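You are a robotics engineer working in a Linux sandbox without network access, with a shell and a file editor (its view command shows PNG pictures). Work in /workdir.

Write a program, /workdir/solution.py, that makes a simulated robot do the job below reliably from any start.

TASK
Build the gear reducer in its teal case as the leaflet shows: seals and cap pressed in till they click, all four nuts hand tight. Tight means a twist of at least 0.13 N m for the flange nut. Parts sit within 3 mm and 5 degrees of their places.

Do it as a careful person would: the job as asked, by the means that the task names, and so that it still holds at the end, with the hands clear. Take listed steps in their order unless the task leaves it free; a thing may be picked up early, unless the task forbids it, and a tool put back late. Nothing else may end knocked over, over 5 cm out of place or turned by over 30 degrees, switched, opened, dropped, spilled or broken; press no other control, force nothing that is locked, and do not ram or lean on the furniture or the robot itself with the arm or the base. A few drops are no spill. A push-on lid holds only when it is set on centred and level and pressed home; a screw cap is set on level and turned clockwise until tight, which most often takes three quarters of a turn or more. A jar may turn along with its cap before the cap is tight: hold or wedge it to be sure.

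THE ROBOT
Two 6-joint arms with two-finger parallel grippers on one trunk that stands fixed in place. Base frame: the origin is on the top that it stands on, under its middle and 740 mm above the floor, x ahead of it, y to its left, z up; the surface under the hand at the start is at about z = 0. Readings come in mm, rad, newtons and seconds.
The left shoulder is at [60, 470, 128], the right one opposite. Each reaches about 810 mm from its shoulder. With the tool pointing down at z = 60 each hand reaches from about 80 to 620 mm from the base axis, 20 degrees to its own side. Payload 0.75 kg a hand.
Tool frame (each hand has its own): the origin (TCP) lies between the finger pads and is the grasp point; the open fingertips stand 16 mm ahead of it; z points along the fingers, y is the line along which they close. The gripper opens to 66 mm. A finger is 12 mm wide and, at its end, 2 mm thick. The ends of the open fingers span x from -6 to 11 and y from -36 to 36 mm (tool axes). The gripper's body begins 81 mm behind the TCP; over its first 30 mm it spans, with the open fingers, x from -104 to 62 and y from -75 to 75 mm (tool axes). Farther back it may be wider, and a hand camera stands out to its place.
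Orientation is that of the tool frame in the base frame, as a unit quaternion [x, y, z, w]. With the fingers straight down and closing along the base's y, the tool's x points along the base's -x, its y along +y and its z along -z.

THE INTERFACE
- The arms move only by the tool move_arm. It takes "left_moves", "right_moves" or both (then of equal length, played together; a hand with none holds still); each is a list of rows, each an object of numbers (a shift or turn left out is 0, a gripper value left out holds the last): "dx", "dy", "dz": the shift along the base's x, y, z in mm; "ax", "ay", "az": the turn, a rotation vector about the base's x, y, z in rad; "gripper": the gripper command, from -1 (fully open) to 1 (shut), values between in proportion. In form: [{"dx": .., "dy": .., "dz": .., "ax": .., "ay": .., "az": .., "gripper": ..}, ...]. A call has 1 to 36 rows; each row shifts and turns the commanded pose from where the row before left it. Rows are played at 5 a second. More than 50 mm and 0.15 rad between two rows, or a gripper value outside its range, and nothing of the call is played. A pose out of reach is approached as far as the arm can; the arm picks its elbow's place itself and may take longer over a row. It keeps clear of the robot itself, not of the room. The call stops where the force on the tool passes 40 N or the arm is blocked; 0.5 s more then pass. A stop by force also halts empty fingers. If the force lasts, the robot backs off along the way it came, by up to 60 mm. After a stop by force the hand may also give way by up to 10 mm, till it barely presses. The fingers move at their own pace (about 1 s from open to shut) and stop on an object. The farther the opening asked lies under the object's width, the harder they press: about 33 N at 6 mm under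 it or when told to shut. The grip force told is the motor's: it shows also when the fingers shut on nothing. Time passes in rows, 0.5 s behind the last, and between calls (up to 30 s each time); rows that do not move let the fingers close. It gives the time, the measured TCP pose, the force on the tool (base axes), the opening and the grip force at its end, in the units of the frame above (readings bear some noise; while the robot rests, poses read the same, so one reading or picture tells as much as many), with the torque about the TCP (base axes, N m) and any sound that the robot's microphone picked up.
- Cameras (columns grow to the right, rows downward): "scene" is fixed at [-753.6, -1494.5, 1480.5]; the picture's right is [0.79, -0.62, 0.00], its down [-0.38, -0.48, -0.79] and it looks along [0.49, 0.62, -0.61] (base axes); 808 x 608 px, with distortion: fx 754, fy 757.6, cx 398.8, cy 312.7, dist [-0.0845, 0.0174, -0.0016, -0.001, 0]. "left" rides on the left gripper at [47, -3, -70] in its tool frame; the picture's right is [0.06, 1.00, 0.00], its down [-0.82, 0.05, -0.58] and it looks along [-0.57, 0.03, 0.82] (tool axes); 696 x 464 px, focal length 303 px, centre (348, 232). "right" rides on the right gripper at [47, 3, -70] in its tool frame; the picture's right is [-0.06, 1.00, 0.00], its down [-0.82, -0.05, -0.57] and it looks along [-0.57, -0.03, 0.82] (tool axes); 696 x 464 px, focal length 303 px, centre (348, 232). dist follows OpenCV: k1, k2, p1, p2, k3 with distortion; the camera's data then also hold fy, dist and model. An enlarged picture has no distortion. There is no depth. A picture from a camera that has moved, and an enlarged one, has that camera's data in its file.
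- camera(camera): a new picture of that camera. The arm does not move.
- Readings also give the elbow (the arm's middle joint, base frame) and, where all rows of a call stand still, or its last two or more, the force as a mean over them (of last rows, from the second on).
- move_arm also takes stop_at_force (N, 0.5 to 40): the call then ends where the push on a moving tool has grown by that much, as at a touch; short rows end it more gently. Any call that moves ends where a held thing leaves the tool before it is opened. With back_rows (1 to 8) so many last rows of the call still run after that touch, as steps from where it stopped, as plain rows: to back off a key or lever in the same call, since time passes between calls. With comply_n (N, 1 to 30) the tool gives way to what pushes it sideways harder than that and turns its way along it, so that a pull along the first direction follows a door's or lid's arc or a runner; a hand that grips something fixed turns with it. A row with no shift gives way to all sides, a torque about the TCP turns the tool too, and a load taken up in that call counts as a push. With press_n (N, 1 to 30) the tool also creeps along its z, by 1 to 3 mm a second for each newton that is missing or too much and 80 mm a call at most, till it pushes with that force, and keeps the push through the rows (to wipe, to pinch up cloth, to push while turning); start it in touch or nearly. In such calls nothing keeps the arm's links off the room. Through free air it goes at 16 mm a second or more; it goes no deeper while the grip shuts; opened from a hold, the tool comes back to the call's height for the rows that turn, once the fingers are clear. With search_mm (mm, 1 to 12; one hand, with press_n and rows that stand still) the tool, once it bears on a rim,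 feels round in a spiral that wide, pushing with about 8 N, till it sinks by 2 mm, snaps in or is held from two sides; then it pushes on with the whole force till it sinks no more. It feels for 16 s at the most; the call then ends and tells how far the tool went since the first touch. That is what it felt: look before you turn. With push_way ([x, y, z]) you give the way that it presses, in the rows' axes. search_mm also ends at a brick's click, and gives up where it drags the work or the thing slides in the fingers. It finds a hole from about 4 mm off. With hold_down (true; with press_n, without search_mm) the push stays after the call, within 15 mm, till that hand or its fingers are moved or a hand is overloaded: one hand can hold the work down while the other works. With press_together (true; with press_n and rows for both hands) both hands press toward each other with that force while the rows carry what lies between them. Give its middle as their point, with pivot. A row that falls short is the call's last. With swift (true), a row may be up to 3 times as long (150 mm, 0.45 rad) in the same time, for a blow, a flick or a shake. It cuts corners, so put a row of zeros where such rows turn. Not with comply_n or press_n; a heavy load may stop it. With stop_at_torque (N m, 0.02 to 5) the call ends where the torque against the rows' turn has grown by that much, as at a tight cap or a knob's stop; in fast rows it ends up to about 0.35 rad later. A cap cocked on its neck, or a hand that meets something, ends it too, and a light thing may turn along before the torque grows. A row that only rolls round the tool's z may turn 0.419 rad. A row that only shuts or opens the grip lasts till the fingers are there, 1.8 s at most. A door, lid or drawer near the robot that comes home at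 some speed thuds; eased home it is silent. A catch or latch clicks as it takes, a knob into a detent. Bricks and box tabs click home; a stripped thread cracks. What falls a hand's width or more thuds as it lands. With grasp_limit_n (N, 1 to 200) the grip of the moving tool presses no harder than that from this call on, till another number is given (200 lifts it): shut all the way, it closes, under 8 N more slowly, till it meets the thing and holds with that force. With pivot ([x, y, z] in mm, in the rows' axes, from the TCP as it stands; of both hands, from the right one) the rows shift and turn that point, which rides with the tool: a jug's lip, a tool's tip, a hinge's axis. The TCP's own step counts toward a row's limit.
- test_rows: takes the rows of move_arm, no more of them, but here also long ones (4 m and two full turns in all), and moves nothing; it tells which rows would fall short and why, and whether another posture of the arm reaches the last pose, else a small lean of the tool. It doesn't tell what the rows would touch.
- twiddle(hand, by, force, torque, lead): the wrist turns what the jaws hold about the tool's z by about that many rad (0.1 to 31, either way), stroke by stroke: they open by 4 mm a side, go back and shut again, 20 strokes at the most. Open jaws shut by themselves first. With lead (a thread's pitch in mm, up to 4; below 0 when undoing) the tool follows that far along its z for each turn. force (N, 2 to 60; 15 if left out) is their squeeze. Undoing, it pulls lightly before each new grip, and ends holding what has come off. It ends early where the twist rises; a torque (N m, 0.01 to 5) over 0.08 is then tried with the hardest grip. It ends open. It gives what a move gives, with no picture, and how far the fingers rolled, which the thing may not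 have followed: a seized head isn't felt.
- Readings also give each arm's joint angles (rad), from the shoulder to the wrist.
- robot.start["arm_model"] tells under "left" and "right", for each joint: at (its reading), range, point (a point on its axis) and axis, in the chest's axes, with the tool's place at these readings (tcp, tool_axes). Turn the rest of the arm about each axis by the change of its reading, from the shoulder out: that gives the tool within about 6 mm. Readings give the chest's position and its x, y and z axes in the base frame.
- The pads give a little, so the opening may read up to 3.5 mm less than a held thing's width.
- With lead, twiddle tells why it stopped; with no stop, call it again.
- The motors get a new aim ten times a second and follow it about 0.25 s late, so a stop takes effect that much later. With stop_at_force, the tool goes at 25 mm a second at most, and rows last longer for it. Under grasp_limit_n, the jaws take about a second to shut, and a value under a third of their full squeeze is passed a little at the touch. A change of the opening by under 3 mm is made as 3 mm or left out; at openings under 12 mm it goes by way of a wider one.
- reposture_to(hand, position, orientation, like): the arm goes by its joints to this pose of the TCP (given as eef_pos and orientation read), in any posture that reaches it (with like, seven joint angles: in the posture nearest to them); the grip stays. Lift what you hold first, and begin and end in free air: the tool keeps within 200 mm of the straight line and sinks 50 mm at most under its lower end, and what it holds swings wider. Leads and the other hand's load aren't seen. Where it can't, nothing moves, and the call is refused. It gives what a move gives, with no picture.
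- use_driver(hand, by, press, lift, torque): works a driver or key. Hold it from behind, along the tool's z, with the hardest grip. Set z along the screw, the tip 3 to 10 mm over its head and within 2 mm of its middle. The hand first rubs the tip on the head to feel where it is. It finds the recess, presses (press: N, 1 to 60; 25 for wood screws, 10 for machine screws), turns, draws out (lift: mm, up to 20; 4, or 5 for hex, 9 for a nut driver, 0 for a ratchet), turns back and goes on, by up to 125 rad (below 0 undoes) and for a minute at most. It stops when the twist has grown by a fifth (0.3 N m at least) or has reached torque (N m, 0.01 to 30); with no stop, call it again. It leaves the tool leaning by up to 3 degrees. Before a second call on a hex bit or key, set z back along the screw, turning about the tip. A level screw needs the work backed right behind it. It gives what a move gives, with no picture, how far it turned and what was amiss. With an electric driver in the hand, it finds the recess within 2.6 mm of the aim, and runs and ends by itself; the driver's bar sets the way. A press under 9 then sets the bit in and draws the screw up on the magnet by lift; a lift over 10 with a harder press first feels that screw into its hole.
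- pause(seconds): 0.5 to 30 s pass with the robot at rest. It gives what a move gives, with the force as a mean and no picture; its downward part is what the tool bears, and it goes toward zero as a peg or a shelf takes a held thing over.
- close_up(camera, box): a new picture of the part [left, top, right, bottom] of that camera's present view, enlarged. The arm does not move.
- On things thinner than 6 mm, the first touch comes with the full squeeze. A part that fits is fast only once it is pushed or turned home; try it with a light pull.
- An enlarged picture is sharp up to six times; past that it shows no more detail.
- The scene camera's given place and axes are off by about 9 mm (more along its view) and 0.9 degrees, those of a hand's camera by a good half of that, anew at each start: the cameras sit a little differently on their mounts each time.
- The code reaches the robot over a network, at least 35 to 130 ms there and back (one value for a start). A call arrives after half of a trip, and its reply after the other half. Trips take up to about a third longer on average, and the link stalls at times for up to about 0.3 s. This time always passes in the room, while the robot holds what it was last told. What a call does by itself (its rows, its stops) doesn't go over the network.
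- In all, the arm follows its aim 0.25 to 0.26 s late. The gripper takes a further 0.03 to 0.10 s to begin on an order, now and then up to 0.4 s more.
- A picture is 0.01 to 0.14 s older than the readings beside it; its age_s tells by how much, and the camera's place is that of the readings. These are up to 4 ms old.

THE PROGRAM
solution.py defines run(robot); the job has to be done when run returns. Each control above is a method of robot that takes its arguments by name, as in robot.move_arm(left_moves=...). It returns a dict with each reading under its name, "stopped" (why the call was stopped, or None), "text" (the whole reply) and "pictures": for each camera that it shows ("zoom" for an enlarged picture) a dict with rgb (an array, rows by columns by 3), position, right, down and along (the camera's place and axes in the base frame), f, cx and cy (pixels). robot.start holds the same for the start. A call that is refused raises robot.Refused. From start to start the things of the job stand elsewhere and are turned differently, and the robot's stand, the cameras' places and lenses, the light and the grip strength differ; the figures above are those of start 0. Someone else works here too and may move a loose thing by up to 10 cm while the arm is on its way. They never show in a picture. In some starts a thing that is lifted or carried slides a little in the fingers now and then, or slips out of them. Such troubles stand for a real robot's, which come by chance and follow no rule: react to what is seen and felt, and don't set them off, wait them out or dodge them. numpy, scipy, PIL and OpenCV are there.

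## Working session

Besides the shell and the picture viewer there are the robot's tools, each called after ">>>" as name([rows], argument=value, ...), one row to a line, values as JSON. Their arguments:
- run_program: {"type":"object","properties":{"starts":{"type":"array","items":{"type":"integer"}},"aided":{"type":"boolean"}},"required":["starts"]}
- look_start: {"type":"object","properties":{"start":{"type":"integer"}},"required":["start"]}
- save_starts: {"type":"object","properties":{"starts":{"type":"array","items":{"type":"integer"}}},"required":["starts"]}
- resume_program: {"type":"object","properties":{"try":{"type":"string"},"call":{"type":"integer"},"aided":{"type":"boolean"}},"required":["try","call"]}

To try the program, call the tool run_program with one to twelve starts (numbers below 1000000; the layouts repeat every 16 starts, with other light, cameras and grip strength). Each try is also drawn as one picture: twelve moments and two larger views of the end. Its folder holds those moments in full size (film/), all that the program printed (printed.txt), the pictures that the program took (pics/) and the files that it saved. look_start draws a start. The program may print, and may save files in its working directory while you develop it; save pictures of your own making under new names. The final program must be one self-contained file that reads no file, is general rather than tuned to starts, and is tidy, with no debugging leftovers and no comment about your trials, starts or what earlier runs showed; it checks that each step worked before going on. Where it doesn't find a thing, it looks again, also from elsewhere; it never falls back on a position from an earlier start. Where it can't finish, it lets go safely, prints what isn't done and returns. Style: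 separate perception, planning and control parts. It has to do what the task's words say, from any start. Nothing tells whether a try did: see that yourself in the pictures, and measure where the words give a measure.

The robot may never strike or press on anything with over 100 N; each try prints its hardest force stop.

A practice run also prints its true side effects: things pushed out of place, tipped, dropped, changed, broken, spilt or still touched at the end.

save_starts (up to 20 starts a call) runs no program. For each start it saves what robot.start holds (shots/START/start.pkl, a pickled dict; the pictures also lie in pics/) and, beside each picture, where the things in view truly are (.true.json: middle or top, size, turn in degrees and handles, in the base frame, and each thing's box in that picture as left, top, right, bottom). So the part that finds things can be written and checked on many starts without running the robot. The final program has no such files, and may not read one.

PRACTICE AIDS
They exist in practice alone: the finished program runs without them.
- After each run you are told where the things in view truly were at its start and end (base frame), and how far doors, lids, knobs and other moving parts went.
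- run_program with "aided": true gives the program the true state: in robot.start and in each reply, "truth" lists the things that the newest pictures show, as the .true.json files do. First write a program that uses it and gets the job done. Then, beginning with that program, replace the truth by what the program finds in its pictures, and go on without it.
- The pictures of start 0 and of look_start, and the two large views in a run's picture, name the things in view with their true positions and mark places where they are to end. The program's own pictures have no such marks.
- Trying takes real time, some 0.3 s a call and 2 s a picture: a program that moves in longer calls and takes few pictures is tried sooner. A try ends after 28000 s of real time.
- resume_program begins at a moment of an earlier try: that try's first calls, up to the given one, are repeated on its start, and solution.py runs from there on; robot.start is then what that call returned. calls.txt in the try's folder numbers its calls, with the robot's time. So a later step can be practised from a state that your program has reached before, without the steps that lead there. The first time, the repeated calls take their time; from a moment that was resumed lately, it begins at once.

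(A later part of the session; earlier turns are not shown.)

```bash
cd /workdir; cat src/d_zparts.py
```

```text
# ======================================================================================
# GEOMETRY: the parts
# ======================================================================================


class Prism:
    """An upright piece of a thing, between the heights low and high."""

    def distance(self, points, footed=False):
        """Signed distance from the piece. A footed piece reaches down to the table."""
        along = points[..., 2] - self.high
        return from_block(self.across(points), along if footed else np.maximum(along, self.low - points[..., 2]))

    def corners(self):
        return np.vstack([self.border() + z * Z for z in (self.low, self.high)])


@dataclass
class Tube(Prism):
    """A round piece. A drawn tube's flanks belong to the part's outline."""
    inner: float
    outer: float
    low: float
    high: float
    centre: tuple = (0.0, 0.0)
    drawn: bool = True

    def across(self, points):
        radius = np.hypot(points[..., 0] - self.centre[0], points[..., 1] - self.centre[1])
        return np.maximum(radius - self.outer, self.inner - radius if self.inner else -np.inf)

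    def border(self):
        return arc(self.outer, 0, ANY, 24, self.centre).points


@dataclass
class Block(Prism):
    half: tuple
    low: float
    high: float
    centre: tuple = (0.0, 0.0)
    drawn = False

    def across(self, points):
        return from_block(*np.moveaxis(abs(points[..., :2] - self.centre) - self.half, -1, 0))

    def border(self):
        return np.c_[np.array([[1, 1], [-1, 1], [-1, -1], [1, -1]]) * self.half + self.centre, np.zeros(4)]


class Wedge(Block):
    """A block whose top slopes down to the table on the side of -x."""

    def distance(self, points, footed=False):
        run = points[..., 0] - self.centre[0] + self.half[0]
        slope = np.arctan2(self.high, 2 * self.half[0])
        return np.maximum(super().distance(points, footed), (points[..., 2] - 3) * np.cos(slope) - run * np.sin(slope))


@dataclass
class Wall(Prism):
    """A piece that follows the case's wall."""
    low: float
    high: float
    drawn = False

    def across(self, points):
        return np.maximum(OUTSIDE.distance(points), -INSIDE.distance(points))

    def border(self):
        return OUTSIDE.outline(0, ANY, 8).points


@dataclass(frozen=True)
class Grip:
    """Where the pads close on a part: between two heights, on something of this width."""
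    width: float
    low: float
    high: float
    aside: float = 0.0          # how far the pads' middle lies off the centre, along their line
    centre: tuple = (0.0, 0.0)
    facings: tuple = ()         # in the part's frame; any will do if none is given
    room: float = 7.0           # the gap on each side before the fingers close
    ease: float = 7.0           # the gap on each side after they have let go
    toll: float = 0.0           # how much less it is liked than the usual grip


@dataclass(eq=False)
class Part:
    """A kind of thing. Its frame lies in its underside, on its axis."""
    name: str
    pieces: list
    edges: list = ()
    grips: list = ()
    swatches: list = ()         # (colour, points) as seen from above
    fold: int = 0               # how often its outline repeats in a turn; 0 if it is round
    tumbles: tuple = ()         # the angles at which it lies when it has fallen over
    side_grips: list = ()       # further grips for when it has fallen over
    matt: bool = False          # whether its sides look darker than its top

    def __post_init__(self):
        self.hull = np.vstack([piece.corners() for piece in self.pieces])
        self.height = float(self.hull[:, 2].max())
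        self.radius = float(np.hypot(*self.hull[:, :2].T).max())

    def distance(self, points, footed=False):
        return np.min([piece.distance(points, footed) for piece in self.pieces], axis=0)

    def resting(self, tilt, spin):
        """The part's pose on the table, with its top fallen by this tilt towards this direction."""
        axes = turn(spin * Z) @ turn(tilt * Y)
        return pose(-(self.hull @ axes[2]).min() * Z, axes)

    def __call__(self, eye):
        """The part's edges that an eye can see."""
        sides = [flanks(tube.outer, tube.low + 1, tube.high - 1, eye, ANY, int(tube.high - tube.low) // 2, tube.centre)
                 for tube in self.pieces if tube.drawn and tube.high - tube.low > 5]
        edges = Outline.join(self.edges)
        outline = Outline.join([edges.shaded(eye) if self.matt else edges] + sides)
        return outline[in_sight(outline.points, eye, lambda points: self.distance(points) < -0.4)]


def ring(radius, z, centre=(0, 0)):
    return arc(radius, z, ANY, 12, centre).points


def grid(xs, ys, z):
    return np.array([[x, y, z] for x in xs for y in ys], float)


def teeth(count, root, tip, z):
    """The tooth flanks on a gear's face, with a gap on the x axis."""
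    pieces = []
    for angle in (np.arange(count) + 0.5) * 2 * np.pi / count:
        for side in (1, -1):
            pieces.append(segment([root + 0.8, 1.6 * side, z], [tip - 0.5, 0.7 * side, z], side * Y, ANY, 2)
                          .placed(pose(axes=turn(angle * Z))))
    return Outline.join(pieces)


def hexagon(across, z):
    sides = [segment([across / 2, -across * 0.25, z], [across / 2, across * 0.25, z], X, ANY, 6)]
    return Outline.join([sides[0].placed(pose(axes=turn(k * np.pi / 3 * Z))) for k in range(6)])


def wall_grips(bore, outer, height):
    """Grips on a ring with one finger in its bore, where it must not jam when it opens."""
    chord = np.sqrt(bore ** 2 - 6 ** 2)
    return [Grip(outer - chord, height - 5, height, side * (outer + chord) / 2,
                 room=min(7.0, chord - 0.8), ease=min(7.0, chord - 2.6), toll=6) for side in (1, -1)]


def bearing(name, bore, inner_ring, outer_ring, outer, height):
    return Part(name, [Tube(bore, outer, 0, height, drawn=False)],
                [arc(inner_ring, height - 0.45, REDDER), arc(outer_ring, height - 0.45, LESS_RED, 60),
                 arc(outer, height - 0.6, ANY, 30), arc(bore, height - 0.6, ANY, 20)],
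                [Grip(2 * outer, height - 6, height)] + wall_grips(bore, outer, height),
                [("red", ring((inner_ring + outer_ring) / 2, height)), ("not red", ring(bore - 3, height)),
                 ("table", ring(outer + 9, 0))])


def seal(name, bore, outer):
    return Part(name, [Tube(bore, outer, 0, 8)],
                [arc(outer, 7, ANY, 60), arc(outer, 0.8, ANY, 60), arc(bore, 7, ANY, 30), arc(bore, 0.8, ANY, 30)],
                [Grip(2 * outer, 3, 8)] + wall_grips(bore, outer, 8),
                [("black", ring(outer - 5, 8)), ("not black", ring(bore - 5, 4)), ("table", ring(outer + 7, 0))])


SMALL_BEARING = bearing("small bearing", 7.55, 10.1, 15.05, 17.5, 11)
LARGE_BEARING = bearing("large bearing", 12.55, 15.25, 20.65, 23.5, 12)
SMALL_SEAL, LARGE_SEAL = seal("small seal", 7.65, 19), seal("large seal", 12.65, 25)

CAP = Part("cap", [Tube(0, 19, 0, 8)], [arc(19, 7, ANY, 60), arc(19, 0.6, LESS_YELLOW, 60)], [Grip(38, 3, 8)],
           [("yellow", ring(14, 8)), ("not rough", ring(5, 8)), ("table", ring(26, 0))])

SLEEVE = Part("sleeve", [Tube(12.7, 16.1, 0, 16.5, drawn=False)],
              [arc(16.1, 15.7, ANY, 60), arc(12.7, 15.7, ANY, 50), arc(16.1, 0.5, ANY, 30)],
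              [Grip(32.2, 6, 16.5)] + wall_grips(12.7, 16.1, 16.5),
              [("rough", ring(14.5, 14)), ("dim", ring(7, 8)), ("not rough", ring(2, 8)), ("table", ring(26, 0))])

NUT = Part("nut", [Tube(5.2, 10.4, 0, 2.5), Tube(5.2, 8.5, 2.5, 12, drawn=False)],
           [hexagon(16.4, 11.6), arc(5.9, 11.6, BRIGHTER, 30), arc(10.55, 1.8, ANY, 40)],
           [Grip(17, 4, 12, facings=tuple(np.pi / 6 + np.arange(6) * np.pi / 3), room=6),
            Grip(18, 4, 12, room=5, toll=7)],
           [("grey", ring(7, 12)), ("rough", ring(5, 12)), ("dim", ring(1.5, 12)), ("table", ring(19, 0))], fold=6)

KEY = Outline.join([segment([14.5, -2.2, 33], [14.5, 2.2, 33], X, ANY, 8)]
                   + [segment([12.5, 2.65 * side, 33], [14.2, 2.65 * side, 33], side * Y, ANY, 8) for side in (1, -1)]
                   + [segment([14.55, 2.65 * side, 18], [14.55, 2.65 * side, 31], side * Y, ANY, 8) for side in (1, -1)])
HOLLOW_SHAFT = Part("hollow shaft", [Tube(8, 12.25, 14, 88), Tube(8, 15.5, 11.5, 14), Tube(8, 12.25, 0, 11.5)],
                    [arc(7.85, 86.8, BRIGHTER, 40), arc(12.25, 86.7, ANY, 50), arc(15.5, 13.4, ANY, 50), arc(12.25, 1, ANY, 30)],
                    [Grip(24.5, 68, 88)],
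                    [("rough", ring(9, 88)), ("grey", ring(10, 88)), ("dim", ring(3, 88)), ("not table", ring(5, 70)), ("not table", ring(14, 12))],
                    tumbles=(rad(92.5),), side_grips=[Grip(24.5, 74, 84), Grip(24.5, 42, 52)])

PINION = Part("input pinion",
              [Tube(0, 7.25, 57.5, 104), Tube(0, 10, 48, 57.5), Tube(0, 11.5, 30, 48, drawn=False),
               Tube(0, 10, 10.5, 30), Tube(0, 7.25, 0, 10.5), Tube(14.5, 15.8, 30, 48)],
              [arc(7.25, 103.2, ANY, 30), arc(10, 56.7, ANY, 30), arc(10, 48, ANY, 20), arc(10, 11.2, ANY, 20),
               arc(7.25, 1, ANY, 20), teeth(14, 11.5, 16, 48)],
              [Grip(14.5, 82, 104)],
              [("grey", ring(3, 104)), ("not grey", ring(22, 104)), ("rough", ring(13, 48)), ("grey", ring(12, 48)),
               ("not rough", ring(27, 42))],
              fold=14, tumbles=(rad(98),),
              side_grips=[Grip(14.5, 90, 98), Grip(14.5, 62, 72), Grip(31, 34, 44, toll=2), Grip(20, 14, 24, toll=4)])

LAYSHAFT = Part("layshaft",
                [Tube(0, 7.25, 57.5, 68), Tube(0, 10, 46, 57.5), Tube(0, 33, 34, 46, drawn=False), Tube(0, 15, 13, 34),
                 Tube(0, 10, 10.5, 13), Tube(0, 7.25, 0, 10.5), Tube(35, 35.8, 34, 46)],
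                [arc(7.25, 66.8, ANY, 24), arc(9.7, 57.4, ANY, 24), arc(27, 45.7, BRIGHTER, 60), arc(13, 45.7, ANY, 30),
                 arc(7.25, 1, ANY, 20), teeth(34, 31.3, 35.8, 45.7)],
                [Grip(20, 47.5, 57.5)],
                [("grey", ring(21, 46)), ("rough", ring(34, 44)), ("table", ring(50, 30))], fold=34, tumbles=(rad(50),),
                side_grips=[Grip(14.5, 59.5, 68, toll=6)])

KEYWAY = Outline.join([segment([16.2, -3.3, 26], [16.2, 3.3, 26], X, ANY, 10)]
                      + [segment([13, 3.9 * side, 26], [15.8, 3.9 * side, 26], side * Y, ANY, 6) for side in (1, -1)])
WHEEL = Part("wheel", [Tube(12.6, 19.2, 0, 26, drawn=False), Tube(12.6, 45.5, 0, 9, drawn=False), Tube(36.2, 45.5, 0, 12)],
             [arc(13.1, 26, ANY, 40, span=(0.4, 2 * np.pi - 0.4)), arc(18.9, 26, ANY, 50), arc(36.2, 12, ANY, 80),
              arc(41.1, 12, ANY, 44, span=(-np.pi / 44, 87 * np.pi / 44)), teeth(44, 40.7, 45, 12)],
             [Grip(38.4, 14.5, 26)],
             [("bronze", ring(29, 12)), ("rough", ring(43, 12)), ("dim", ring(5, 20)), ("table", ring(56, 0))],
             fold=44)


def between_ears(oval, z):
    outline = oval.outline(z, ANY)
    return outline[from_studs(outline.points) > 17]


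# For each boss of the cover: its place and the radii of its opening, its mouth and its outside.
BOSSES = [(-57.75, 17.0, 25.55, 28.45), (0.0, 11.5, 19.15, 22.85), (47.7, 11.5, 19.15, 22.85)]
EAR_TOP, BOSS_TOP = 16.0, 23.0
COVER_SIDE = between_ears(Oval(-57.6, 58.05, 47.55, 44.2), 6.3)
COVER = Part("cover",
             [Tube(mouth, outer, 6, BOSS_TOP, (0, y), drawn=False) for y, _, mouth, outer in BOSSES]
             + [Tube(5.5, 10.9, 0, EAR_TOP, tuple(stud), drawn=False) for stud in STUDS]
             + [Tube(opening, radius, 0, 6, (0, y), drawn=False) for (y, opening, _, _), radius in zip(BOSSES, (57.5, 50, 44))],
             [arc(mouth, BOSS_TOP, DARKER, 36, (0, y)).as_hole() for y, _, mouth, _ in BOSSES]
             + [arc(outer, BOSS_TOP, DARKER, 36, (0, y)) for y, _, _, outer in BOSSES]
             + [arc(5.43, EAR_TOP, ANY, 20, stud).as_hole() for stud in STUDS]
             + [arc(10.85, EAR_TOP, ANY, 24, stud) for stud in STUDS] + [COVER_SIDE],
             [Grip(45.6, 9, 23, facings=(np.pi / 2, -np.pi / 2), room=6)],
             [("teal", OUTSIDE.grown(-6).outline(4, ANY, 4).points), ("not teal", COVER_SIDE.points[::6] * (1.15, 1.07, 0)),
              ("teal", np.vstack([ring(8, 14, stud)[::2] for stud in STUDS]))], fold=1, matt=True)

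GASKET = Part("gasket",
              [Tube(5.6, 11.3, 0, 2, tuple(stud)) for stud in STUDS] + [Wall(0, 2)],
              [between_ears(Oval(-57.1, 58.25, 47.73, 44.4), 2), Oval(-57.66, 50.72, 48.4, 36.6).outline(2, ANY).as_hole()]
              + [arc(5.42, 2, ANY, 24, stud).as_hole() for stud in STUDS]
              + [arc(11.48, 2, ANY, 16, stud, np.pi * (stud[0] < 0) + np.array([-1.3, 1.3])) for stud in STUDS],
              [Grip(7.5, low, 2, centre=(side * 46.9, 4.0), toll=toll,
                    facings=(side * OUTSIDE.taper + np.pi / 2, side * OUTSIDE.taper - np.pi / 2))
               for low, toll in ((-3, 0), (0.1, 20)) for side in (1, -1)],
              [("green", OUTSIDE.grown(-3.3).outline(2, ANY, 6).points + 5 * Z), ("not green", ring(25, 7)),
               ("green", np.vstack([ring(8, 7, stud)[::2] for stud in STUDS]))], fold=1, matt=True)

CASE = Part("case",
            [Block((83.4, 121.15), 0, PLATE_TOP, (0, -13.15)), Wall(0, RIM)]
            + [Tube(0, 11.1, 0, RIM, tuple(stud), drawn=False) for stud in STUDS]
            + [Tube(0, 4.9, RIM, STUD_TOP, tuple(stud)) for stud in STUDS],
            [arc(radius, FLOOR, REDDER, 36, (0, y)) for y, radius in POCKETS.items()] + [rim_outline()])
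MAST = Part("mast", [Tube(0, 55, 0, 40), Tube(0, 35, 0, 600)])
PEDESTAL = Part("arm's foot", [Tube(0, 108, 0, 22), Tube(0, 65, 0, 170)])
RACK_FLOOR = 4.0
RACK = Part("rack", [Block((27, 103), 0, 14)], fold=2,
            swatches=[("pale", grid((-18, 18), range(-90, 91, 20), 12)), ("not pale", grid((-34, 34), range(-90, 91, 20), 12)),
                      ("not pale", grid((-15, 0, 15), (-112, 112), 12))])
TRAY = Part("tray", [Block((80, 78), 0, 3, (0, -13))] + [Block((80, 4), 0, 10, (0, y)) for y in (-85, -11, 59)])
LEAFLET = Part("leaflet", [Wedge((58, 213), 0, 275, (57, 0))], fold=1,
               swatches=[("pale", grid((4,), range(-200, 201, 25), 6)), ("not table", grid((20, 40), range(-200, 201, 50), 30)),
                         ("table", grid((-8,), range(-200, 201, 25), 0)), ("table", grid((0, 12), (-226, 226), 0))])


@dataclass(eq=False)
class Item:
    """A thing and where it is."""
    part: Part
    pose: np.ndarray

    @property
    def place(self):
        return self.pose[:3, 3]

    @property
    def middle(self):
        return carry(self.pose, self.part.height / 2 * Z)

    @property
    def grips(self):
        return self.part.grips if self.upright else [*self.part.grips, *self.part.side_grips]

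    @property
    def hull(self):
        return carry(self.pose, self.part.hull)

    @property
    def footprint(self):
        return cv2.convexHull(self.hull[:, :2].astype(np.float32))

    @property
    def upright(self):
        return lean_of(self.pose) < rad(20)

    def distance(self, points, footed=False):
        return self.part.distance(carry(inverse(self.pose), points), footed and self.upright)

    def outline(self, eye):
        return self.part(carry(inverse(self.pose), eye)).placed(self.pose)


class Bench:
    """Everything on the table."""

    def __init__(self, case, fixtures):
        self.case, self.fixtures, self.loose, self.fitted = Item(CASE, case), fixtures, [], []
        self.bare_spots = []        # (place, radius) of patches of bare table

    def things(self, ignore=()):
        return [item for item in [self.case] + self.fixtures + self.fitted + self.loose if item not in ignore]

    def fitted_one(self, part):
        return next((item for item in self.fitted if item.part is part), None)

    def on_case(self, item):
        return item.place[2] > PLATE_TOP + 4 and self.case.part.pieces[0].across(carry(inverse(self.case.pose), item.place)) < 0

    def grounds(self, part, frame):
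        """The heights of what a part may rest on at this place."""
        if part is GASKET:
            return TRAY.height, 0.0
        in_rack = any(item.part is RACK and item.distance(frame[:3, 3], footed=True) < -8 for item in self.fixtures)
        return (RACK_FLOOR if in_rack and part.tumbles and lean_of(frame) < rad(20) else 0.0,)

    def has_room_for(self, item):
        """Whether a part's place is not taken by something else."""
        bearers = (TRAY,) if item.part is GASKET else (RACK,) if item.place[2] > 0 and item.upright else ()
        own = item.footprint
        others = [other.footprint for other in self.things([item]) if other.part not in bearers]
        return all(cv2.intersectConvexConvex(own, other)[0] < 0.3 * min(cv2.contourArea(own), cv2.contourArea(other))
                   for other in others)

    def free_spots(self, item):
        """Places on the table with room around them for a part."""
        radius = np.linalg.norm((item.hull - item.middle)[:, :2], axis=1).max()
        clearance = self.clearance([item], radius + 22)
        return [place for place, bare in self.bare_spots if bare > radius and clearance(place[None]) >= radius + 22]

    def clearance(self, ignore=(), enough=12.0):
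        """A function that tells how near points come to anything on their way down from above."""
        boxes = [(item, item.hull[:, :2].min(0) - enough, item.hull.max(0) + enough) for item in self.things(ignore)]

        def nearest(points):
            least, low, high = enough, points.min(0), points.max(0)
            for item, start, end in boxes:
                if (high[:2] > start).all() and (low < end).all():
                    near = points[(points[:, :2] > start).all(1) & (points < end).all(1)]
                    least = min(least, item.distance(near, footed=True).min(initial=enough))
            return least
        return nearest

    def covers(self, points, eye, ignore=()):
        """Whether the case or its parts stand between points and an eye."""
        items = [item for item in [self.case] + self.fitted if item not in ignore]

        def solid(probes):
            inside = np.zeros(probes.shape[:-1], bool)
            for item in items:
                near = ((probes > item.hull.min(0)) & (probes < item.hull.max(0))).all(-1)
                inside[near] |= item.distance(probes[near]) < -0.4
            return inside
        return ~in_sight(points, eye, solid)

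    def uncovered(self, item):
        """The shape of a fitted part without the edges that the rest of the assembly covers."""
        def shape(eye):
            outline = item.part(eye)
            return outline[~self.covers(carry(item.pose, outline.points), carry(item.pose, eye), ignore=[item])]
        return shape

    def assembly(self, eye):
        """The edges of the case and its parts that an eye sees, as a shape in the case's frame."""
        into_case = inverse(self.case.pose)
        outline = Outline.join([item.outline(eye) for item in [self.case] + self.fitted])
        closed = RIM + 3.5 if self.fitted_one(COVER) else RIM + 0.5 if self.fitted_one(GASKET) else 0
        outline = Outline.join([outline[outline.points[:, 2] > closed],
                                plate_outline(carry(into_case, eye)).placed(self.case.pose)])
        outline = outline[~self.covers(outline.points, eye)].placed(into_case)
        return lambda _eye: outline
```

```bash
cd /workdir; cat src/h_plan.py src/c_arm.py
```

```text
# ======================================================================================
# PLANNING: tool poses and reach
# ======================================================================================

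SIDES = {"left": 1, "right": -1}


def tool_axes(facing, lean=0.0):
    """A tool that points down, its camera looking towards 'facing' and its tip leaning that way."""
    return turn(facing * Z) @ turn(-lean * Y) @ TOOL_DOWN


def elbow_room(arm, tool):
    """How far an elbow may still swing out to the left, where the wall is."""
    q = arm.solve(tool)
    elbow = arm.shoulder[1] + arm.upper * np.sin(q[1] + arm.crook) * np.sin(q[0])
    return abs(arm.shoulder[1]) + 30 - elbow


def reachable(arm, tool, spare=20.0):
    """Whether an arm takes a pose with length to spare, inside its ranges, clear of its shoulder and with its elbow in."""
    if arm.stretch(tool) < spare:
        return False
    q = arm.solve(tool)
    in_range = (q > arm.low + 0.15).all() and (q < arm.high - 0.15).all() and abs(q[3]) < 1.2 and q[4] > 0.25
    body = carry(tool, [0, 0, -95]) - arm.shoulder
    apart = body[2] > 85 or length(body[:2]) > (156 if abs(q[5]) < 0.2 else 190)
    return in_range and apart and elbow_room(arm, tool) > 0


def within_reach(arm, tool, spare=14.0, point=(0, 0, 0)):
    """A tool swung about one of its points as far as the arm's reach and its elbow ask."""
    axis = np.cross(radial(heading(tool[:3, 3] - arm.shoulder)), Z)
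    for _ in range(90):
        way = 1 if arm.stretch(tool) < spare else -1 if elbow_room(arm, tool) < -5 else 0
        if not way:
            break
        tool = turned_about(tool, carry(tool, point), way * rad(0.5) * axis)
    return tool


def viewpoint(hand, target, distance, swing=0.0, lean=0.0):
    """A tool pose from which the camera sees a target clear of the fingers."""
    mount = hand.calibration.mount(hand.camera)
    local = mount[:3, 3] + distance * np.array([-np.sin(rad(17)), 0, np.cos(rad(17))])
    outward = heading(target - hand.arm.shoulder)
    axes = tool_axes(outward + swing, lean)
    for _ in range(30):
        if hand.arm.stretch(pose(target - axes @ local, axes)) >= 20:
            break
        axes = turn(rad(2) * np.cross(radial(outward), Z)) @ axes
    return pose(target - axes @ local, axes)


# ======================================================================================
# PLANNING: grasps
# ======================================================================================

LEANS = rad([0] + [side * lean for lean in (4, 8, 12, 16, 20, 24, 28, 32, 36, 40, 45, 50) for side in (1, -1)])
STEEP_LEANS = rad([side * lean for lean in range(55, 116, 5) for side in (1, -1)])
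ROLLS = rad([0, 5, -5, 10, -10, 15, -15])
FACINGS = rad(np.arange(0, 360, 10))
AMPLE = 8 * np.log(12)          # the merit of a pose with room all round
AWKWARD = 15.0                  # the merit of a move below which a way round by the table is looked for
RELAY_TOLL, ROLL_TOLL = 6.0, 20.0


def box_points(low, high, pitch):
    grids = np.meshgrid(*(np.linspace(a, b, int((b - a) / pitch) + 2) for a, b in zip(low, high)))
    points = np.stack(grids, -1).reshape(-1, 3)
    return points[((points == low) | (points == high)).any(1)]


def finger_points():
    """Points on a finger, with y counted from its pad."""
    layers = []
    for z in np.r_[TIP:-30:-4, -35:-73:-6]:
        low, high, back = (np.interp(-z, [-TIP, 20, 45, 56], edge)
                           for edge in ([-2.5, -16, -25, -19], [8.5, 17, 26, 19], [2, 22, 27, 27]))
        layers.append(box_points((low, 0, z), (high, back, z), 6 if z > -30 else 9))
    return np.unique(np.vstack(layers), axis=0)


FINGER_POINTS = finger_points()
BODY_POINTS = np.vstack([box_points((-19, -76, -97), (19, 76, -73), 8), box_points((-34, -70, -97), (26, 70, -88), 10),
                         box_points((20, -13, -95), (62, 13, -68), 8), box_points((-112, -23, -130), (-45, 23, -88), 9),
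                         box_points((-45, -32, -230), (25, 32, -100), 25)])


@cache
def hand_points(opening):
    return np.vstack([(FINGER_POINTS + opening / 2 * Y) * (1, side, 1) for side in (1, -1)] + [BODY_POINTS])


def grasp_pose(grip, facing, lean, roll=0.0):
    """The tool's pose in the frame of the part that it grips. A roll puts one pad higher than the other."""
    axes, depth = turn(roll * radial(facing)) @ tool_axes(facing, lean), (grip.high - grip.low) / 2
    corner = depth * np.cos(lean) + 5.5 * abs(np.sin(lean))
    middle = np.r_[grip.centre, grip.low + max(depth, corner - 1)] + grip.aside * radial(facing + np.pi / 2)
    return pose(middle - axes @ [PAD, 0, TIP - depth], axes)


@dataclass
class Seat:
    """Where a part is to go."""
    pose: np.ndarray
    rims: tuple = ()            # the heights above it at which the part may catch on its way down
    release: float = 0.0        # the fingers get no farther than this above it
    keyed: bool = False         # whether the part's turn about its axis matters
    hosts: tuple = ()           # things that the fingertips may touch
    twists: tuple = (0.0,)      # turns to try where it catches
    by_eye: bool = False        # whether the part is centred by eye and let fall, not felt in

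    @property
    def entry(self):
        return max(self.rims + (self.release,))


@dataclass
class Hold:
    """How a hand takes a part to a seat: the tool's facing in the part's frame at the pick and at the seat."""
    item: Item
    seat: Seat
    side: str
    grip: Grip
    slant: tuple                # the tool's lean and roll on the part
    taken: float
    set_down: float
    merit: float

    @property
    def grasp(self):
        return grasp_pose(self.grip, self.taken, *self.slant)


def lean_toll(lean):
    return 10 * abs(lean) + 6 * lean ** 2


def rate_tool(arm, tool, rise, points, clearance):
    """The merit of working at a tool pose that is reached from so far above."""
    if not (reachable(arm, tool, 9) and reachable(arm, raised(tool, rise), 5)):
        return -np.inf
    points = carry(tool, points)
    room = clearance(points)
    if room < 1.0 or points[:, 2].min() < -1.0:
        return -np.inf
    return (8 * np.log(room) - 0.003 * max(0.0, 50 - arm.stretch(tool)) ** 2 - 0.8 * arm.solve(tool)[5] ** 2
            - lean_toll(np.pi - lean_of(tool)))


def best_of(holds):
    return max(filter(None, holds), key=lambda hold: hold.merit, default=None)


class MovePlanner:
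    """Finds ways to move one part."""

    def __init__(self, bench, arms, item):
        self.bench, self.arms, self.item = bench, arms, item
        self.clearance, self.rated = bench.clearance([item]), {}

    def _facings(self, grip):
        if not self.item.upright:
            return heading(self.item.pose[2, :3]) + rad([half + roll for half in (0, 180) for roll in range(-32, 33, 8)])
        return np.array(grip.facings) if grip.facings else FACINGS

    def _slants(self, grip, rolls):
        """The leans and rolls at which a grip can be used, the least awkward first, each with its toll."""
        if self.item.upright:
            slants = [(2 * lean_toll(np.hypot(lean, roll)) + ROLL_TOLL * abs(roll), (lean, roll)) for lean in LEANS for roll in rolls]
            return sorted(slants)
        fingers = hand_points(grip.width + 3)
        return [(0.0, (lean, 0.0)) for lean in np.r_[LEANS, STEEP_LEANS]
                if self.item.part.distance(carry(grasp_pose(grip, 0, lean), fingers)).min() > 0.3]

    def _picks(self, side, grip, slant):
        """The merit of picking the part up, for each facing."""
        if (side, grip, slant) not in self.rated:
            fingers = hand_points(grip.width + 2 * grip.room)
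            self.rated[side, grip, slant] = np.array([
                rate_tool(self.arms[side], self.item.pose @ grasp_pose(grip, facing, *slant), 25, fingers, self.clearance)
                for facing in self._facings(grip)])
        return self.rated[side, grip, slant]

    def direct(self, seat, rolls=(0.0,)):
        """The best way for one hand to take the part to a seat, or None."""
        clearance, best = self.bench.clearance([self.item, *seat.hosts]), None
        for grip in self.item.grips:
            fingers, takes = hand_points(grip.width + 3), self._facings(grip)
            sets = takes if seat.keyed else FACINGS
            for toll, slant in self._slants(grip, rolls):
                for side, arm in self.arms.items():
                    bar = -np.inf if best is None else best.merit + grip.toll
                    if 2 * AMPLE - toll <= bar or self._picks(side, grip, slant).max() + AMPLE <= bar:
                        continue
                    picked = self._picks(side, grip, slant) - ROLL_TOLL * abs(slant[1])
                    placed = np.array([rate_tool(arm, raised(seat.pose, seat.release) @ grasp_pose(grip, facing, *slant),
                                                 seat.entry - seat.release + 10, fingers, clearance) for facing in sets])
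                    take, put = ((picked + placed).argmax(),) * 2 if seat.keyed else (picked.argmax(), placed.argmax())
                    if picked[take] + placed[put] > bar:
                        best = Hold(self.item, seat, side, grip, slant, takes[take], sets[put], picked[take] + placed[put] - grip.toll)
        return best

    def _rests(self, keyed):
        """Poses on bare table between the arms. A shaft that has fallen over is laid down as it lay, only turned."""
        item, spots = self.item, []
        between = np.array([250.0, 0.5 * item.place[1], 0])
        for place in sorted(self.bench.free_spots(item), key=lambda place: length(place - between)):
            if all(length(place - spot) > 55 for spot in spots) and len(spots) < 16:
                spots.append(place)
                for spin in rad(np.arange(0, 360, 45) if keyed else [0]):
                    rest = pose(place, turn(spin * Z))
                    yield rest if item.upright else rest @ shifted(item.pose, -item.middle * (1, 1, 0))

    def by_relay(self, seat):
        """The best way to put the part on a spot of the table from which it can be taken to a seat, or None."""
        keyed, holds = seat.keyed or not self.item.upright, []
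        for rest in self._rests(keyed):
            hold = self.direct(Seat(rest, release=-1.0, keyed=keyed), (0.0,) if keyed else ROLLS)
            onward = hold and MovePlanner(self.bench, self.arms, Item(self.item.part, rest)).direct(seat)
            if onward:
                hold.merit += onward.merit - 2 * AMPLE - RELAY_TOLL
                holds.append(hold)
            if len(holds) >= (8 if keyed else 3):
                break
        return best_of(holds)


def plan_move(bench, arms, items, seat):
    """The next move that brings one of some like parts to a seat or nearer to it, or None."""
    planners = [MovePlanner(bench, arms, item) for item in items]
    best = best_of(planner.direct(seat) for planner in planners)
    if best is None or best.merit < AWKWARD:
        best = best_of([best] + [planner.by_relay(seat) for planner in planners])
    return best


def plan_press(bench, arms, item, spans, avoid=None):
    """A hand, its pose and its opening for pressing on a part's top with both fingertips, or None.

    The fingers keep away from the closing line of the pose 'avoid' where they can.
    """
    clearance, best, best_merit = bench.clearance([item]), None, -np.inf
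    for span in spans:
        points, grip = hand_points(span), Grip(span, item.part.height, item.part.height)
        for lean in LEANS[abs(LEANS) < 0.45]:
            if best_merit > AMPLE - 4 * lean_toll(lean):
                break
            for side, arm in arms.items():
                for facing in FACINGS:
                    tool = item.pose @ grasp_pose(grip, facing, lean)
                    merit = rate_tool(arm, tool, 20, points, clearance) - 3 * lean_toll(lean)
                    merit -= 0 if avoid is None else 6 * abs(avoid[:3, 1] @ tool[:3, 1])
                    if merit > best_merit:
                        best, best_merit = (side, tool, span), merit
    return best


def plan_strokes(arms, foot):
    """The hand, its lean and the half angle of its strokes for turning a nut that stands at this point, or None."""
    for lean, half in rad([(0, 120), (0, 90)] + [(lean, 60) for lean in range(0, 14, 2)] + [(lean, 30) for lean in range(0, 32, 2)]):
        for side, arm in sorted(arms.items(), key=lambda entry: length(foot - entry[1].shoulder)):
            facings = heading(foot - arm.shoulder) + np.array([-half, 0, half + 0.2])
            if all(reachable(arm, pose(foot) @ grasp_pose(NUT.grips[0], facing, lean), 10) for facing in facings):
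                return side, lean, half
    return None

# ======================================================================================
# GEOMETRY: the arm
# ======================================================================================

JOINTS = [0, 1, 3, 4, 5, 6]


class Kinematics:
    """An arm's joints: waist, shoulder, elbow, forearm roll, wrist pitch and wrist roll."""

    def __init__(self, model, chest):
        points, angles = np.array(model["point"]) + chest, model["at"]
        self.shoulder, elbow, wrist = points[1], points[3], points[5]
        upper = elbow - self.shoulder
        self.upper, self.fore, self.hand = length(upper), length(wrist - elbow), length(model["tcp"] + chest - wrist)
        self.crook = np.arctan2(upper @ radial(heading(wrist - self.shoulder)), upper[2]) - angles[1]
        self.low, self.high = np.array(model["range"])[JOINTS].T

    def chain(self, q):
        """The tool's pose, each joint's axis and a point on each axis."""
        waist = turn(q[0] * Z)
        forearm = waist @ turn((q[1] + q[2]) * Y)
        rolled = forearm @ turn(q[3] * Z)
        tool = rolled @ turn(q[4] * Y) @ turn(q[5] * Z)
        elbow = self.shoulder + self.upper * waist @ [np.sin(q[1] + self.crook), 0, np.cos(q[1] + self.crook)]
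        wrist = elbow + self.fore * forearm[:, 2]
        axes = np.array([Z, waist[:, 1], waist[:, 1], forearm[:, 2], rolled[:, 1], tool[:, 2]])
        points = np.array([self.shoulder, self.shoulder, elbow, wrist, wrist, wrist])
        return pose(wrist + self.hand * tool[:, 2], tool), axes, points

    def tool(self, q):
        return self.chain(q)[0]

    def jacobian(self, q):
        tool, axes, points = self.chain(q)
        return np.c_[np.cross(axes, tool[:3, 3] - points), axes].T

    def with_joints_held(self, q, held_at, held, point):
        """Joint angles that put a point of the tool where q puts it, while some joints stay behind."""
        slopes = np.diag([1, 1, 1, 25, 25, 25]) @ moved_origin(self.tool(q)[:3, :3] @ point) @ self.jacobian(q)
        step = np.where(held, held_at - q, 0)
        if not held.all():
            step[~held] = np.linalg.lstsq(slopes[:, ~held], -slopes @ step, rcond=None)[0]
        return q + step

    def stretch(self, tool):
        """How much of the arm's length a pose leaves unused."""
        return self.upper + self.fore - length(tool[:3, 3] - self.hand * tool[:3, 2] - self.shoulder)

    def solve(self, tool):
        """Joint angles for a pose, elbow up. A pose too far away gives the arm at full stretch."""
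        way = tool[:3, 3] - self.hand * tool[:3, 2] - self.shoulder
        span = min(length(way), self.upper + self.fore - 0.01)
        slope = np.arctan2(np.hypot(way[0], way[1]), way[2])
        upper = slope - np.arccos((span ** 2 + self.upper ** 2 - self.fore ** 2) / (2 * span * self.upper))
        fore = slope + np.arccos((span ** 2 + self.fore ** 2 - self.upper ** 2) / (2 * span * self.fore))
        rest = (turn(heading(way) * Z) @ turn(fore * Y)).T @ tool[:3, :3]
        return np.array([heading(way), upper - self.crook, fore - upper + self.crook, heading(rest[:, 2]),
                         np.arccos(np.clip(rest[2, 2], -1, 1)), np.arctan2(rest[2, 1], -rest[2, 0])])
```

```bash
cd /workdir; cat src/g_scene.py src/g_survey.py
```

```text
# ======================================================================================
# PERCEPTION: colours and the case
# ======================================================================================

TABLE_TINT = np.float32([0.13, 0.33])


def tints(view):
    """A view's cues with the table's brightness taken as 0 and the colour cast taken out."""
    sample = view.cues[::4, ::4][view.hidden[::4, ::4] == 0]
    table = TABLE_TINT
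    for width in (0.2, 0.1, 0.07):
        near = sample[(abs(sample[:, 1:] - table) < width).all(1) & (sample[:, 0] > 4.0)]
        if len(near) < 50:
            return view.cues - np.float32([4.9, 0, 0])
        table = np.median(near[:, 1:], axis=0)
    return view.cues - np.float32(np.r_[np.median(near[:, 0]), table - TABLE_TINT])


def blobs(mask):
    """The pixels of each connected patch of a mask, the largest first."""
    count, labels, stats, _ = cv2.connectedComponentsWithStats(mask.astype(np.uint8))
    order = 1 + np.argsort(-stats[1:, cv2.CC_STAT_AREA])
    return [np.argwhere(labels == label)[:, ::-1].astype(float) for label in order[:30]]


def spot_case(views):
    """Roughly where the case stands: its floor is the largest reddish patch."""
    best, best_area = None, 1500.0
    for view in views:
        tint = tints(view)
        for pixels in blobs((tint[..., 1] > 0.42) & (tint[..., 2] < 0.45) & (view.hidden == 0))[:1]:
            points = view.on_level(pixels, FLOOR)
            area = (view.depth(points) ** 3).sum() / view.f ** 2 / (view.eye[2] - FLOOR)
            if area > best_area:
                best, best_area = points.mean(0) * (1, 1, 0), area
    return best


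def search_case(view, rough, spins, reach):
    """Fits the empty case in a view whose camera may be some degrees off."""
    starts = []
    for spin in spins:
        frame = best_shifts(view, empty_case, spun(rough, spin), reach, 3)[0]
        starts.append(fit_shape(view, empty_case, frame, spread(10, 3, spin=8), [7, 6, 4, 3]))
    frame = max(starts, key=lambda fit: fit.matched).pose
    tilts = [nudged(frame, np.r_[0, 0, 0, tilt]) for tilt in 0.06 * np.array([0 * X, X, -X, Y, -Y])]
    fits = [fit_shape(view, empty_case, best_shifts(view, empty_case, tilted, 8, 2)[0], spread(10, 3), [5, 4, 3, 2, 1.5, 1, 1])
            for tilted in tilts]
    return max(fits, key=lambda fit: fit.matched)


def fit_fingers(view, reach):
    """Finds the hand's own fingers in its picture, as a pose of the tool."""
    def shape(_eye):
        return finger_outline(view.opening)

    view.hidden[:] = 0
    starts = [view.tool]
    if reach:
        starts = [best_shifts(view, shape, shifted(view.tool, depth * view.pose[:3, 2]), reach, 1)[0] for depth in (-8, 0, 8)]
    fits = [fit_shape(view, shape, start, spread(6, 0.4), [4, 3, 2, 1, 0.5, 0.5], faint=0.15) for start in starts]
    return max(fits, key=lambda fit: fit.matched)


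# ======================================================================================
# PERCEPTION: measuring parts
# ======================================================================================

FINE_REACHES = [1.5, 1.0, 0.8, 0.6, 0.5]


def best_spin(view, shape, frame, period, count):
    """Turns a shape about its axis to where its edges match best."""
    def score(turned):
        outline = seen_outline(view, shape, turned)
        return edge_score(view, outline, *view.normals(outline), 1.5) if len(outline) > 8 else -1

    return max((spun(frame, angle) for angle in (np.arange(count) / count - 0.5) * period), key=score)


def measure_on_table(view, item, reach):
    """Fits a part that stands within reach of where it is thought to be."""
    part, fits = item.part, []
    middle = carry(item.pose, 0.6 * part.height * Z)
    for frame in best_shifts(view, part, item.pose, reach, max(0.8, reach / 14), 3):
        seen = view.on_level(view.project(middle + frame[:3, 3] - item.place), middle[2])
        frame = shifted(item.pose, seen - middle)
        if part.fold > 1:
            frame = best_spin(view, part, frame, 2 * np.pi / part.fold, 8)
        reaches = [2.5] + FINE_REACHES if part.fold == 1 or not item.upright else FINE_REACHES
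        fits.append(fit_shape(view, part, frame, spread(3, 0.3, 1.5, 5), reaches))
    best = max(fits, key=lambda fit: fit.matched)
    if part is WHEEL:
        best.pose = turned_to_keyway(view, best.pose)
    return best


def measure_in_hand(view, part, expected, askew):
    """Fits a held part. The pads let it slide along them and pitch, but hardly anything else unless it was taken askew."""
    axes, pads = np.kron(np.eye(2), view.tool[:3, :3]), carry(view.tool, [PAD, 0, TIP - 3])
    prior = np.diag(np.r_[2.5, 0.6, 2.5, rad([6.0 if askew else 1.0, 3.0, 12.0 if part is NUT else 2.0])] ** 2)
    lever = moved_origin(expected[:3, 3] - pads)
    prior = lever @ axes @ prior @ axes.T @ lever.T
    reaches = [3, 2] + FINE_REACHES if part.fold == 1 else FINE_REACHES
    fits = [fit_shape(view, part, expected, prior, reaches, start)
            for start in [expected] + best_shifts(view, part, expected, 7, 0.7, 2)]
    for pitch in rad([5, -5, 10, -10, 16, -16, 23, -23]):
        if max(fit.share for fit in fits) < 0.6:
            start = best_shifts(view, part, turned_about(expected, pads, pitch * view.tool[:3, 1]), 9, 0.7)[0]
            fits.append(fit_shape(view, part, start, prior, reaches))
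    return max(fits, key=lambda fit: fit.matched)


def measure_on_case(view, part, shape, seat, highest):
    """Fits a part that has been set on its seat. It may stand too high, be cocked or lie off centre."""
    def starts():
        yield from (raised(seat, height) for height in np.arange(0, highest + 4, 3.5))
        for tilt in (0.17, 0.33):
            for way in radial(np.arange(8) * np.pi / 4):
                yield best_shifts(view, shape, nudged(seat, np.r_[tilt * part.radius * Z, tilt * way]), 4, 0.5)[0]
        yield from best_shifts(view, shape, raised(seat, highest), 12, 1, 3)

    fits = []
    for start in starts():
        if part.fold > 1:
            start = best_spin(view, shape, start, 2 * np.pi / part.fold, 8)
        fits.append(fit_shape(view, shape, start, spread(0.7, 6, 4, 4), FINE_REACHES))
        if fits[-1].share > 0.7:
            break
    return max(fits, key=lambda fit: fit.share * np.sqrt(fit.matched))


def measure_key(view, shaft):
    """How clearly the hollow shaft's key shows, and the shaft's pose with its x through the key."""
    frame = fit_shape(view, HOLLOW_SHAFT, shaft, spread(1.5, 0.5, 1, 0.01), FINE_REACHES).pose
    angles = heading(carry(inverse(frame), view.eye)) + rad(np.arange(-52, 52.1, 0.5))
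    scores = mark_scores(view, KEY, [spun(frame, angle) for angle in angles])
    return scores.max(), spun(shaft, angles[scores.argmax()])


def turned_to_keyway(view, wheel):
    """The wheel's pose turned tooth by tooth until its x lies in the keyway, if that shows clearly."""
    frames = [spun(wheel, tooth * 2 * np.pi / WHEEL.fold) for tooth in range(WHEEL.fold)]
    scores = mark_scores(view, KEYWAY, frames)
    return frames[scores.argmax()] if scores.max() > 1.3 * np.sort(scores)[-4] else wheel


def measure_assembly(view, bench):
    """Where the case appears to be from the arm's present posture."""
    shape = bench.assembly(view.eye)
    lever = moved_origin(bench.case.place - view.tool[:3, 3])
    prior = lever @ spread(1.5, 0.3) @ lever.T
    return fit_shape(view, shape, bench.case.pose, prior, [3, 2, 1.5, 1, 0.7, 0.7])

# ======================================================================================
# PERCEPTION: finding the things on the bench
# ======================================================================================


DOUBTFUL, CERTAIN = 0.3, 0.7
# The plainest things are looked for first: the places that they take are closed to the others.
SEARCH_ORDER = [COVER, GASKET, WHEEL, CAP, LARGE_BEARING, SMALL_BEARING, LARGE_SEAL, SMALL_SEAL,
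                LAYSHAFT, HOLLOW_SHAFT, PINION, SLEEVE, NUT]


def ramp(values, zero, one):
    return np.clip((values - zero) / (one - zero), 0, 1)


def colour_maps(view):
    """How much each pixel of a view is of each colour, from 0 to 255."""
    tint = tints(view)
    light, red, yellow = np.moveaxis(tint, -1, 0)
    rough = cv2.GaussianBlur(abs(tint - cv2.GaussianBlur(tint, (0, 0), 3)).sum(-1), (0, 0), 2.5)
    maps = {"table": ramp(abs(red - 0.135), 0.09, 0.05) * ramp(abs(yellow - 0.335), 0.14, 0.08)
            * ramp(light, -0.9, -0.6) * ramp(rough, 0.16, 0.08),
            "red": cv2.dilate(ramp(red, 0.28, 0.45), np.ones((5, 5))),
            "green": cv2.dilate(ramp(red, -0.05, -0.18) * ramp(yellow, 0.25, 0.38), np.ones((5, 5))),
            "grey": cv2.dilate(ramp(yellow, 0.26, 0.16) * ramp(abs(red - 0.04), 0.14, 0.08) * ramp(light, -1.1, -0.7), np.ones((3, 3))),
            "yellow": ramp(yellow, 0.65, 0.85),
            "bronze": ramp(yellow, 0.38, 0.5) * ramp(red, -0.05, 0.05) * ramp(light, -0.8, -0.5),
            "teal": ramp(red, -0.15, -0.3) * ramp(yellow, 0.25, 0.1),
            "black": ramp(light, -0.6, -0.9) * ramp(yellow, 0.28, 0.2),
            "dim": ramp(light, -0.35, -0.75),
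            "pale": ramp(yellow, 0.29, 0.23) * ramp(abs(red - 0.05), 0.08, 0.05) * ramp(light, -0.35, -0.15),
            "rough": ramp(rough, 0.07, 0.2)}
    return {name: cv2.pyrDown((255 * values).astype(np.uint8)) for name, values in maps.items()}


class Chart:
    """The bench as seen from straight above, put together from many views, for any height."""
    CORNER, CELL, SHAPE = np.array([0.0, -620.0]), 2.0, (620, 370)

    def __init__(self, views):
        self.views, self.layers = views, {}
        self.colours = [colour_maps(view) for view in views]
        self.weights = []
        for view in views:
            pixels = np.stack(np.meshgrid(*(np.arange(0, size, 2) for size in view.hidden.shape[::-1])), -1)
            self.weights.append((view.shows(pixels) * np.maximum(-unit(view.ray(pixels))[..., 2], 0) ** 10).astype(np.float32))

    def place(self, cell):
        return np.r_[self.CORNER + self.CELL * np.asarray(cell), 0]

    def layer(self, colour, z):
        """How much of a colour lies on the level z. A half stands for what no view shows."""
        z = 8 * round(z / 8)
        if (colour, z) not in self.layers:
            total, weight = np.full(self.SHAPE, 0.0005, np.float32), np.full(self.SHAPE, 0.001, np.float32)
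            for view, colours, weights in zip(self.views, self.colours, self.weights):
                lens = np.array([[view.f, 0, view.centre[0]], [0, view.f, view.centre[1]], [0, 0, 2]])
                warp = lens @ view.pose[:3, :3].T @ np.c_[self.CELL * X, self.CELL * Y, self.place((0, 0)) + z * Z - view.eye]
                both = cv2.warpPerspective(np.dstack([weights * colours[colour] / 255, weights]), warp, self.SHAPE[::-1],
                                           flags=cv2.INTER_LINEAR | cv2.WARP_INVERSE_MAP)
                total, weight = total + both[..., 0], weight + both[..., 1]
            self.layers[colour, z] = (255 * total / weight).astype(np.uint8)
        return self.layers[colour, z]

    def match(self, swatches):
        """How well swatches fit at each cell, from 0 to 1."""
        score = 1.0
        for colour, points in swatches:
            total = np.zeros(self.SHAPE, np.float32)
            for point in points:
                slide = np.float32([[1, 0, -round(point[0] / self.CELL)], [0, 1, -round(point[1] / self.CELL)]])
                total += cv2.warpAffine(self.layer(colour.split()[-1], point[2]), slide, self.SHAPE[::-1],
                                        flags=cv2.INTER_NEAREST, borderValue=128)
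            share = total / (255 * len(points))
            score = score * (0.05 + 0.95 * (1 - share if colour.startswith("not") else share))
        return score ** (1 / len(swatches))

    def bare_spots(self):
        """A grid of places, each with the radius of the bare table round it."""
        bare = cv2.medianBlur(self.layer("table", 0), 7) > 140
        radius = cv2.distanceTransform(bare.astype(np.uint8), cv2.DIST_L2, 3) * self.CELL
        return [(self.place((column, row)), float(radius[row, column]))
                for row in range(0, self.SHAPE[0], 15) for column in range(0, self.SHAPE[1], 15)]

    def proposals(self, part, tilt):
        """The places where a part's colours fit best, as (score, pose)."""
        swatches = fallen_swatches(part) if tilt else part.swatches
        spins = np.arange(0, 360, 12) if tilt else np.arange(0, 360 / part.fold, 6) if part.fold in (1, 2) else [0]
        best, best_spin = np.zeros(self.SHAPE, np.float32), np.zeros(self.SHAPE)
        for spin in rad(spins):
            score = self.match([(colour, carry(part.resting(tilt, spin), points)) for colour, points in swatches])
            best_spin[score > best], best = spin, np.maximum(best, score)
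        rows, columns = np.nonzero((best >= cv2.dilate(best, np.ones((15, 15)))) & (best > 0.5))
        order = np.argsort(-best[rows, columns])
        return [(float(best[row, column]), shifted(part.resting(tilt, best_spin[row, column]), self.place((column, row))))
                for row, column in zip(rows[order], columns[order])]


def fallen_swatches(part):
    """A shaft that lies on its side covers the table along its axis and leaves it bare beside it."""
    heights = np.linspace(4, part.height - 4, 12)
    radii = [max(tube.outer for tube in part.pieces if tube.low - 3 <= z <= tube.high + 3) for z in heights]
    sides = np.array([[0, side * radius, z] for z, radius in zip(heights, radii) for side in (1, -1)])
    return [("not table", np.vstack([heights[:, None] * Z, sides * (1, 0.7, 1)])), ("rough", sides * (1, 0.9, 1)),
            ("not rough", np.array([-14 * Z, (part.height + 14) * Z])), ("table", sides[::2] + 12 * Y), ("table", sides[1::2] - 12 * Y)]


def clearest_views(views, bench, item):
    """The views that show most of a thing, and from nearest above."""
    def worth(view):
        points = item.hull[::3]
        shown = view.shows(view.project(points)) & ~bench.covers(points, view.eye)
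        return (shown.mean() > 0.6) * shown.mean() ** 3 * view.f / length(item.place - view.eye) * unit(view.eye - item.place)[2] ** 2

    ranked = sorted(((worth(view), index) for index, view in enumerate(views)), reverse=True)
    return [views[index] for value, index in ranked[:3] if value > 0.4 * ranked[0][0] > 0]


def confirm(views, bench, item):
    """Fits a thing's edges where it is thought to be. Gives how well they agree and its pose."""
    fits = [measure_on_table(view, item, 6) for view in clearest_views(views, bench, item)]
    if not fits:
        return 0.0, item.pose
    return np.mean([fit.share for fit in fits]), max(fits, key=lambda fit: fit.matched).pose


def find(chart, bench, part, within_reach_of):
    """The likeliest free place of a part, or None. Its colours propose places and its edges confirm one."""
    def candidates(tilt):
        for score, frame in chart.proposals(part, tilt):
            for ground in bench.grounds(part, frame):
                item = Item(part, raised(frame, ground))
                if min(length((item.place - shoulder)[:2]) for shoulder in within_reach_of) < 660 and bench.has_room_for(item):
                    yield score, item

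    best, best_belief = None, DOUBTFUL
    for tilt in (0, *part.tumbles):
        for score, item in islice(candidates(tilt), 14):
            if best_belief > min(CERTAIN, score):
                break
            share, item.pose = confirm(chart.views, bench, item)
            item.why = (score, share)
            if score * share > best_belief:
                best, best_belief = item, score * share
    return best


def take_stock(views, bench, wanted, shoulders):
    """Finds the wanted parts on the table anew, and the first time also the things that they must not be confused with."""
    chart = Chart(views)
    bench.loose = [item for item in bench.loose if bench.on_case(item)]
    bench.bare_spots = chart.bare_spots()
    for part in (RACK, LEAFLET):
        if not any(item.part is part for item in bench.fixtures):
            bench.fixtures += [Item(part, frame) for _, frame in chart.proposals(part, 0)[:1]]
    for part in SEARCH_ORDER:
        for _ in range(wanted.count(part) - sum(item.part is part for item in bench.loose)):
            item = find(chart, bench, part, shoulders)
            if item is None:
                break
            bench.loose.append(item)
            if part is GASKET and item.place[2] > TRAY.height / 2:
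                bench.fixtures = [other for other in bench.fixtures if other.part is not TRAY]
                bench.fixtures.append(Item(TRAY, raised(item.pose, -item.place[2])))
```

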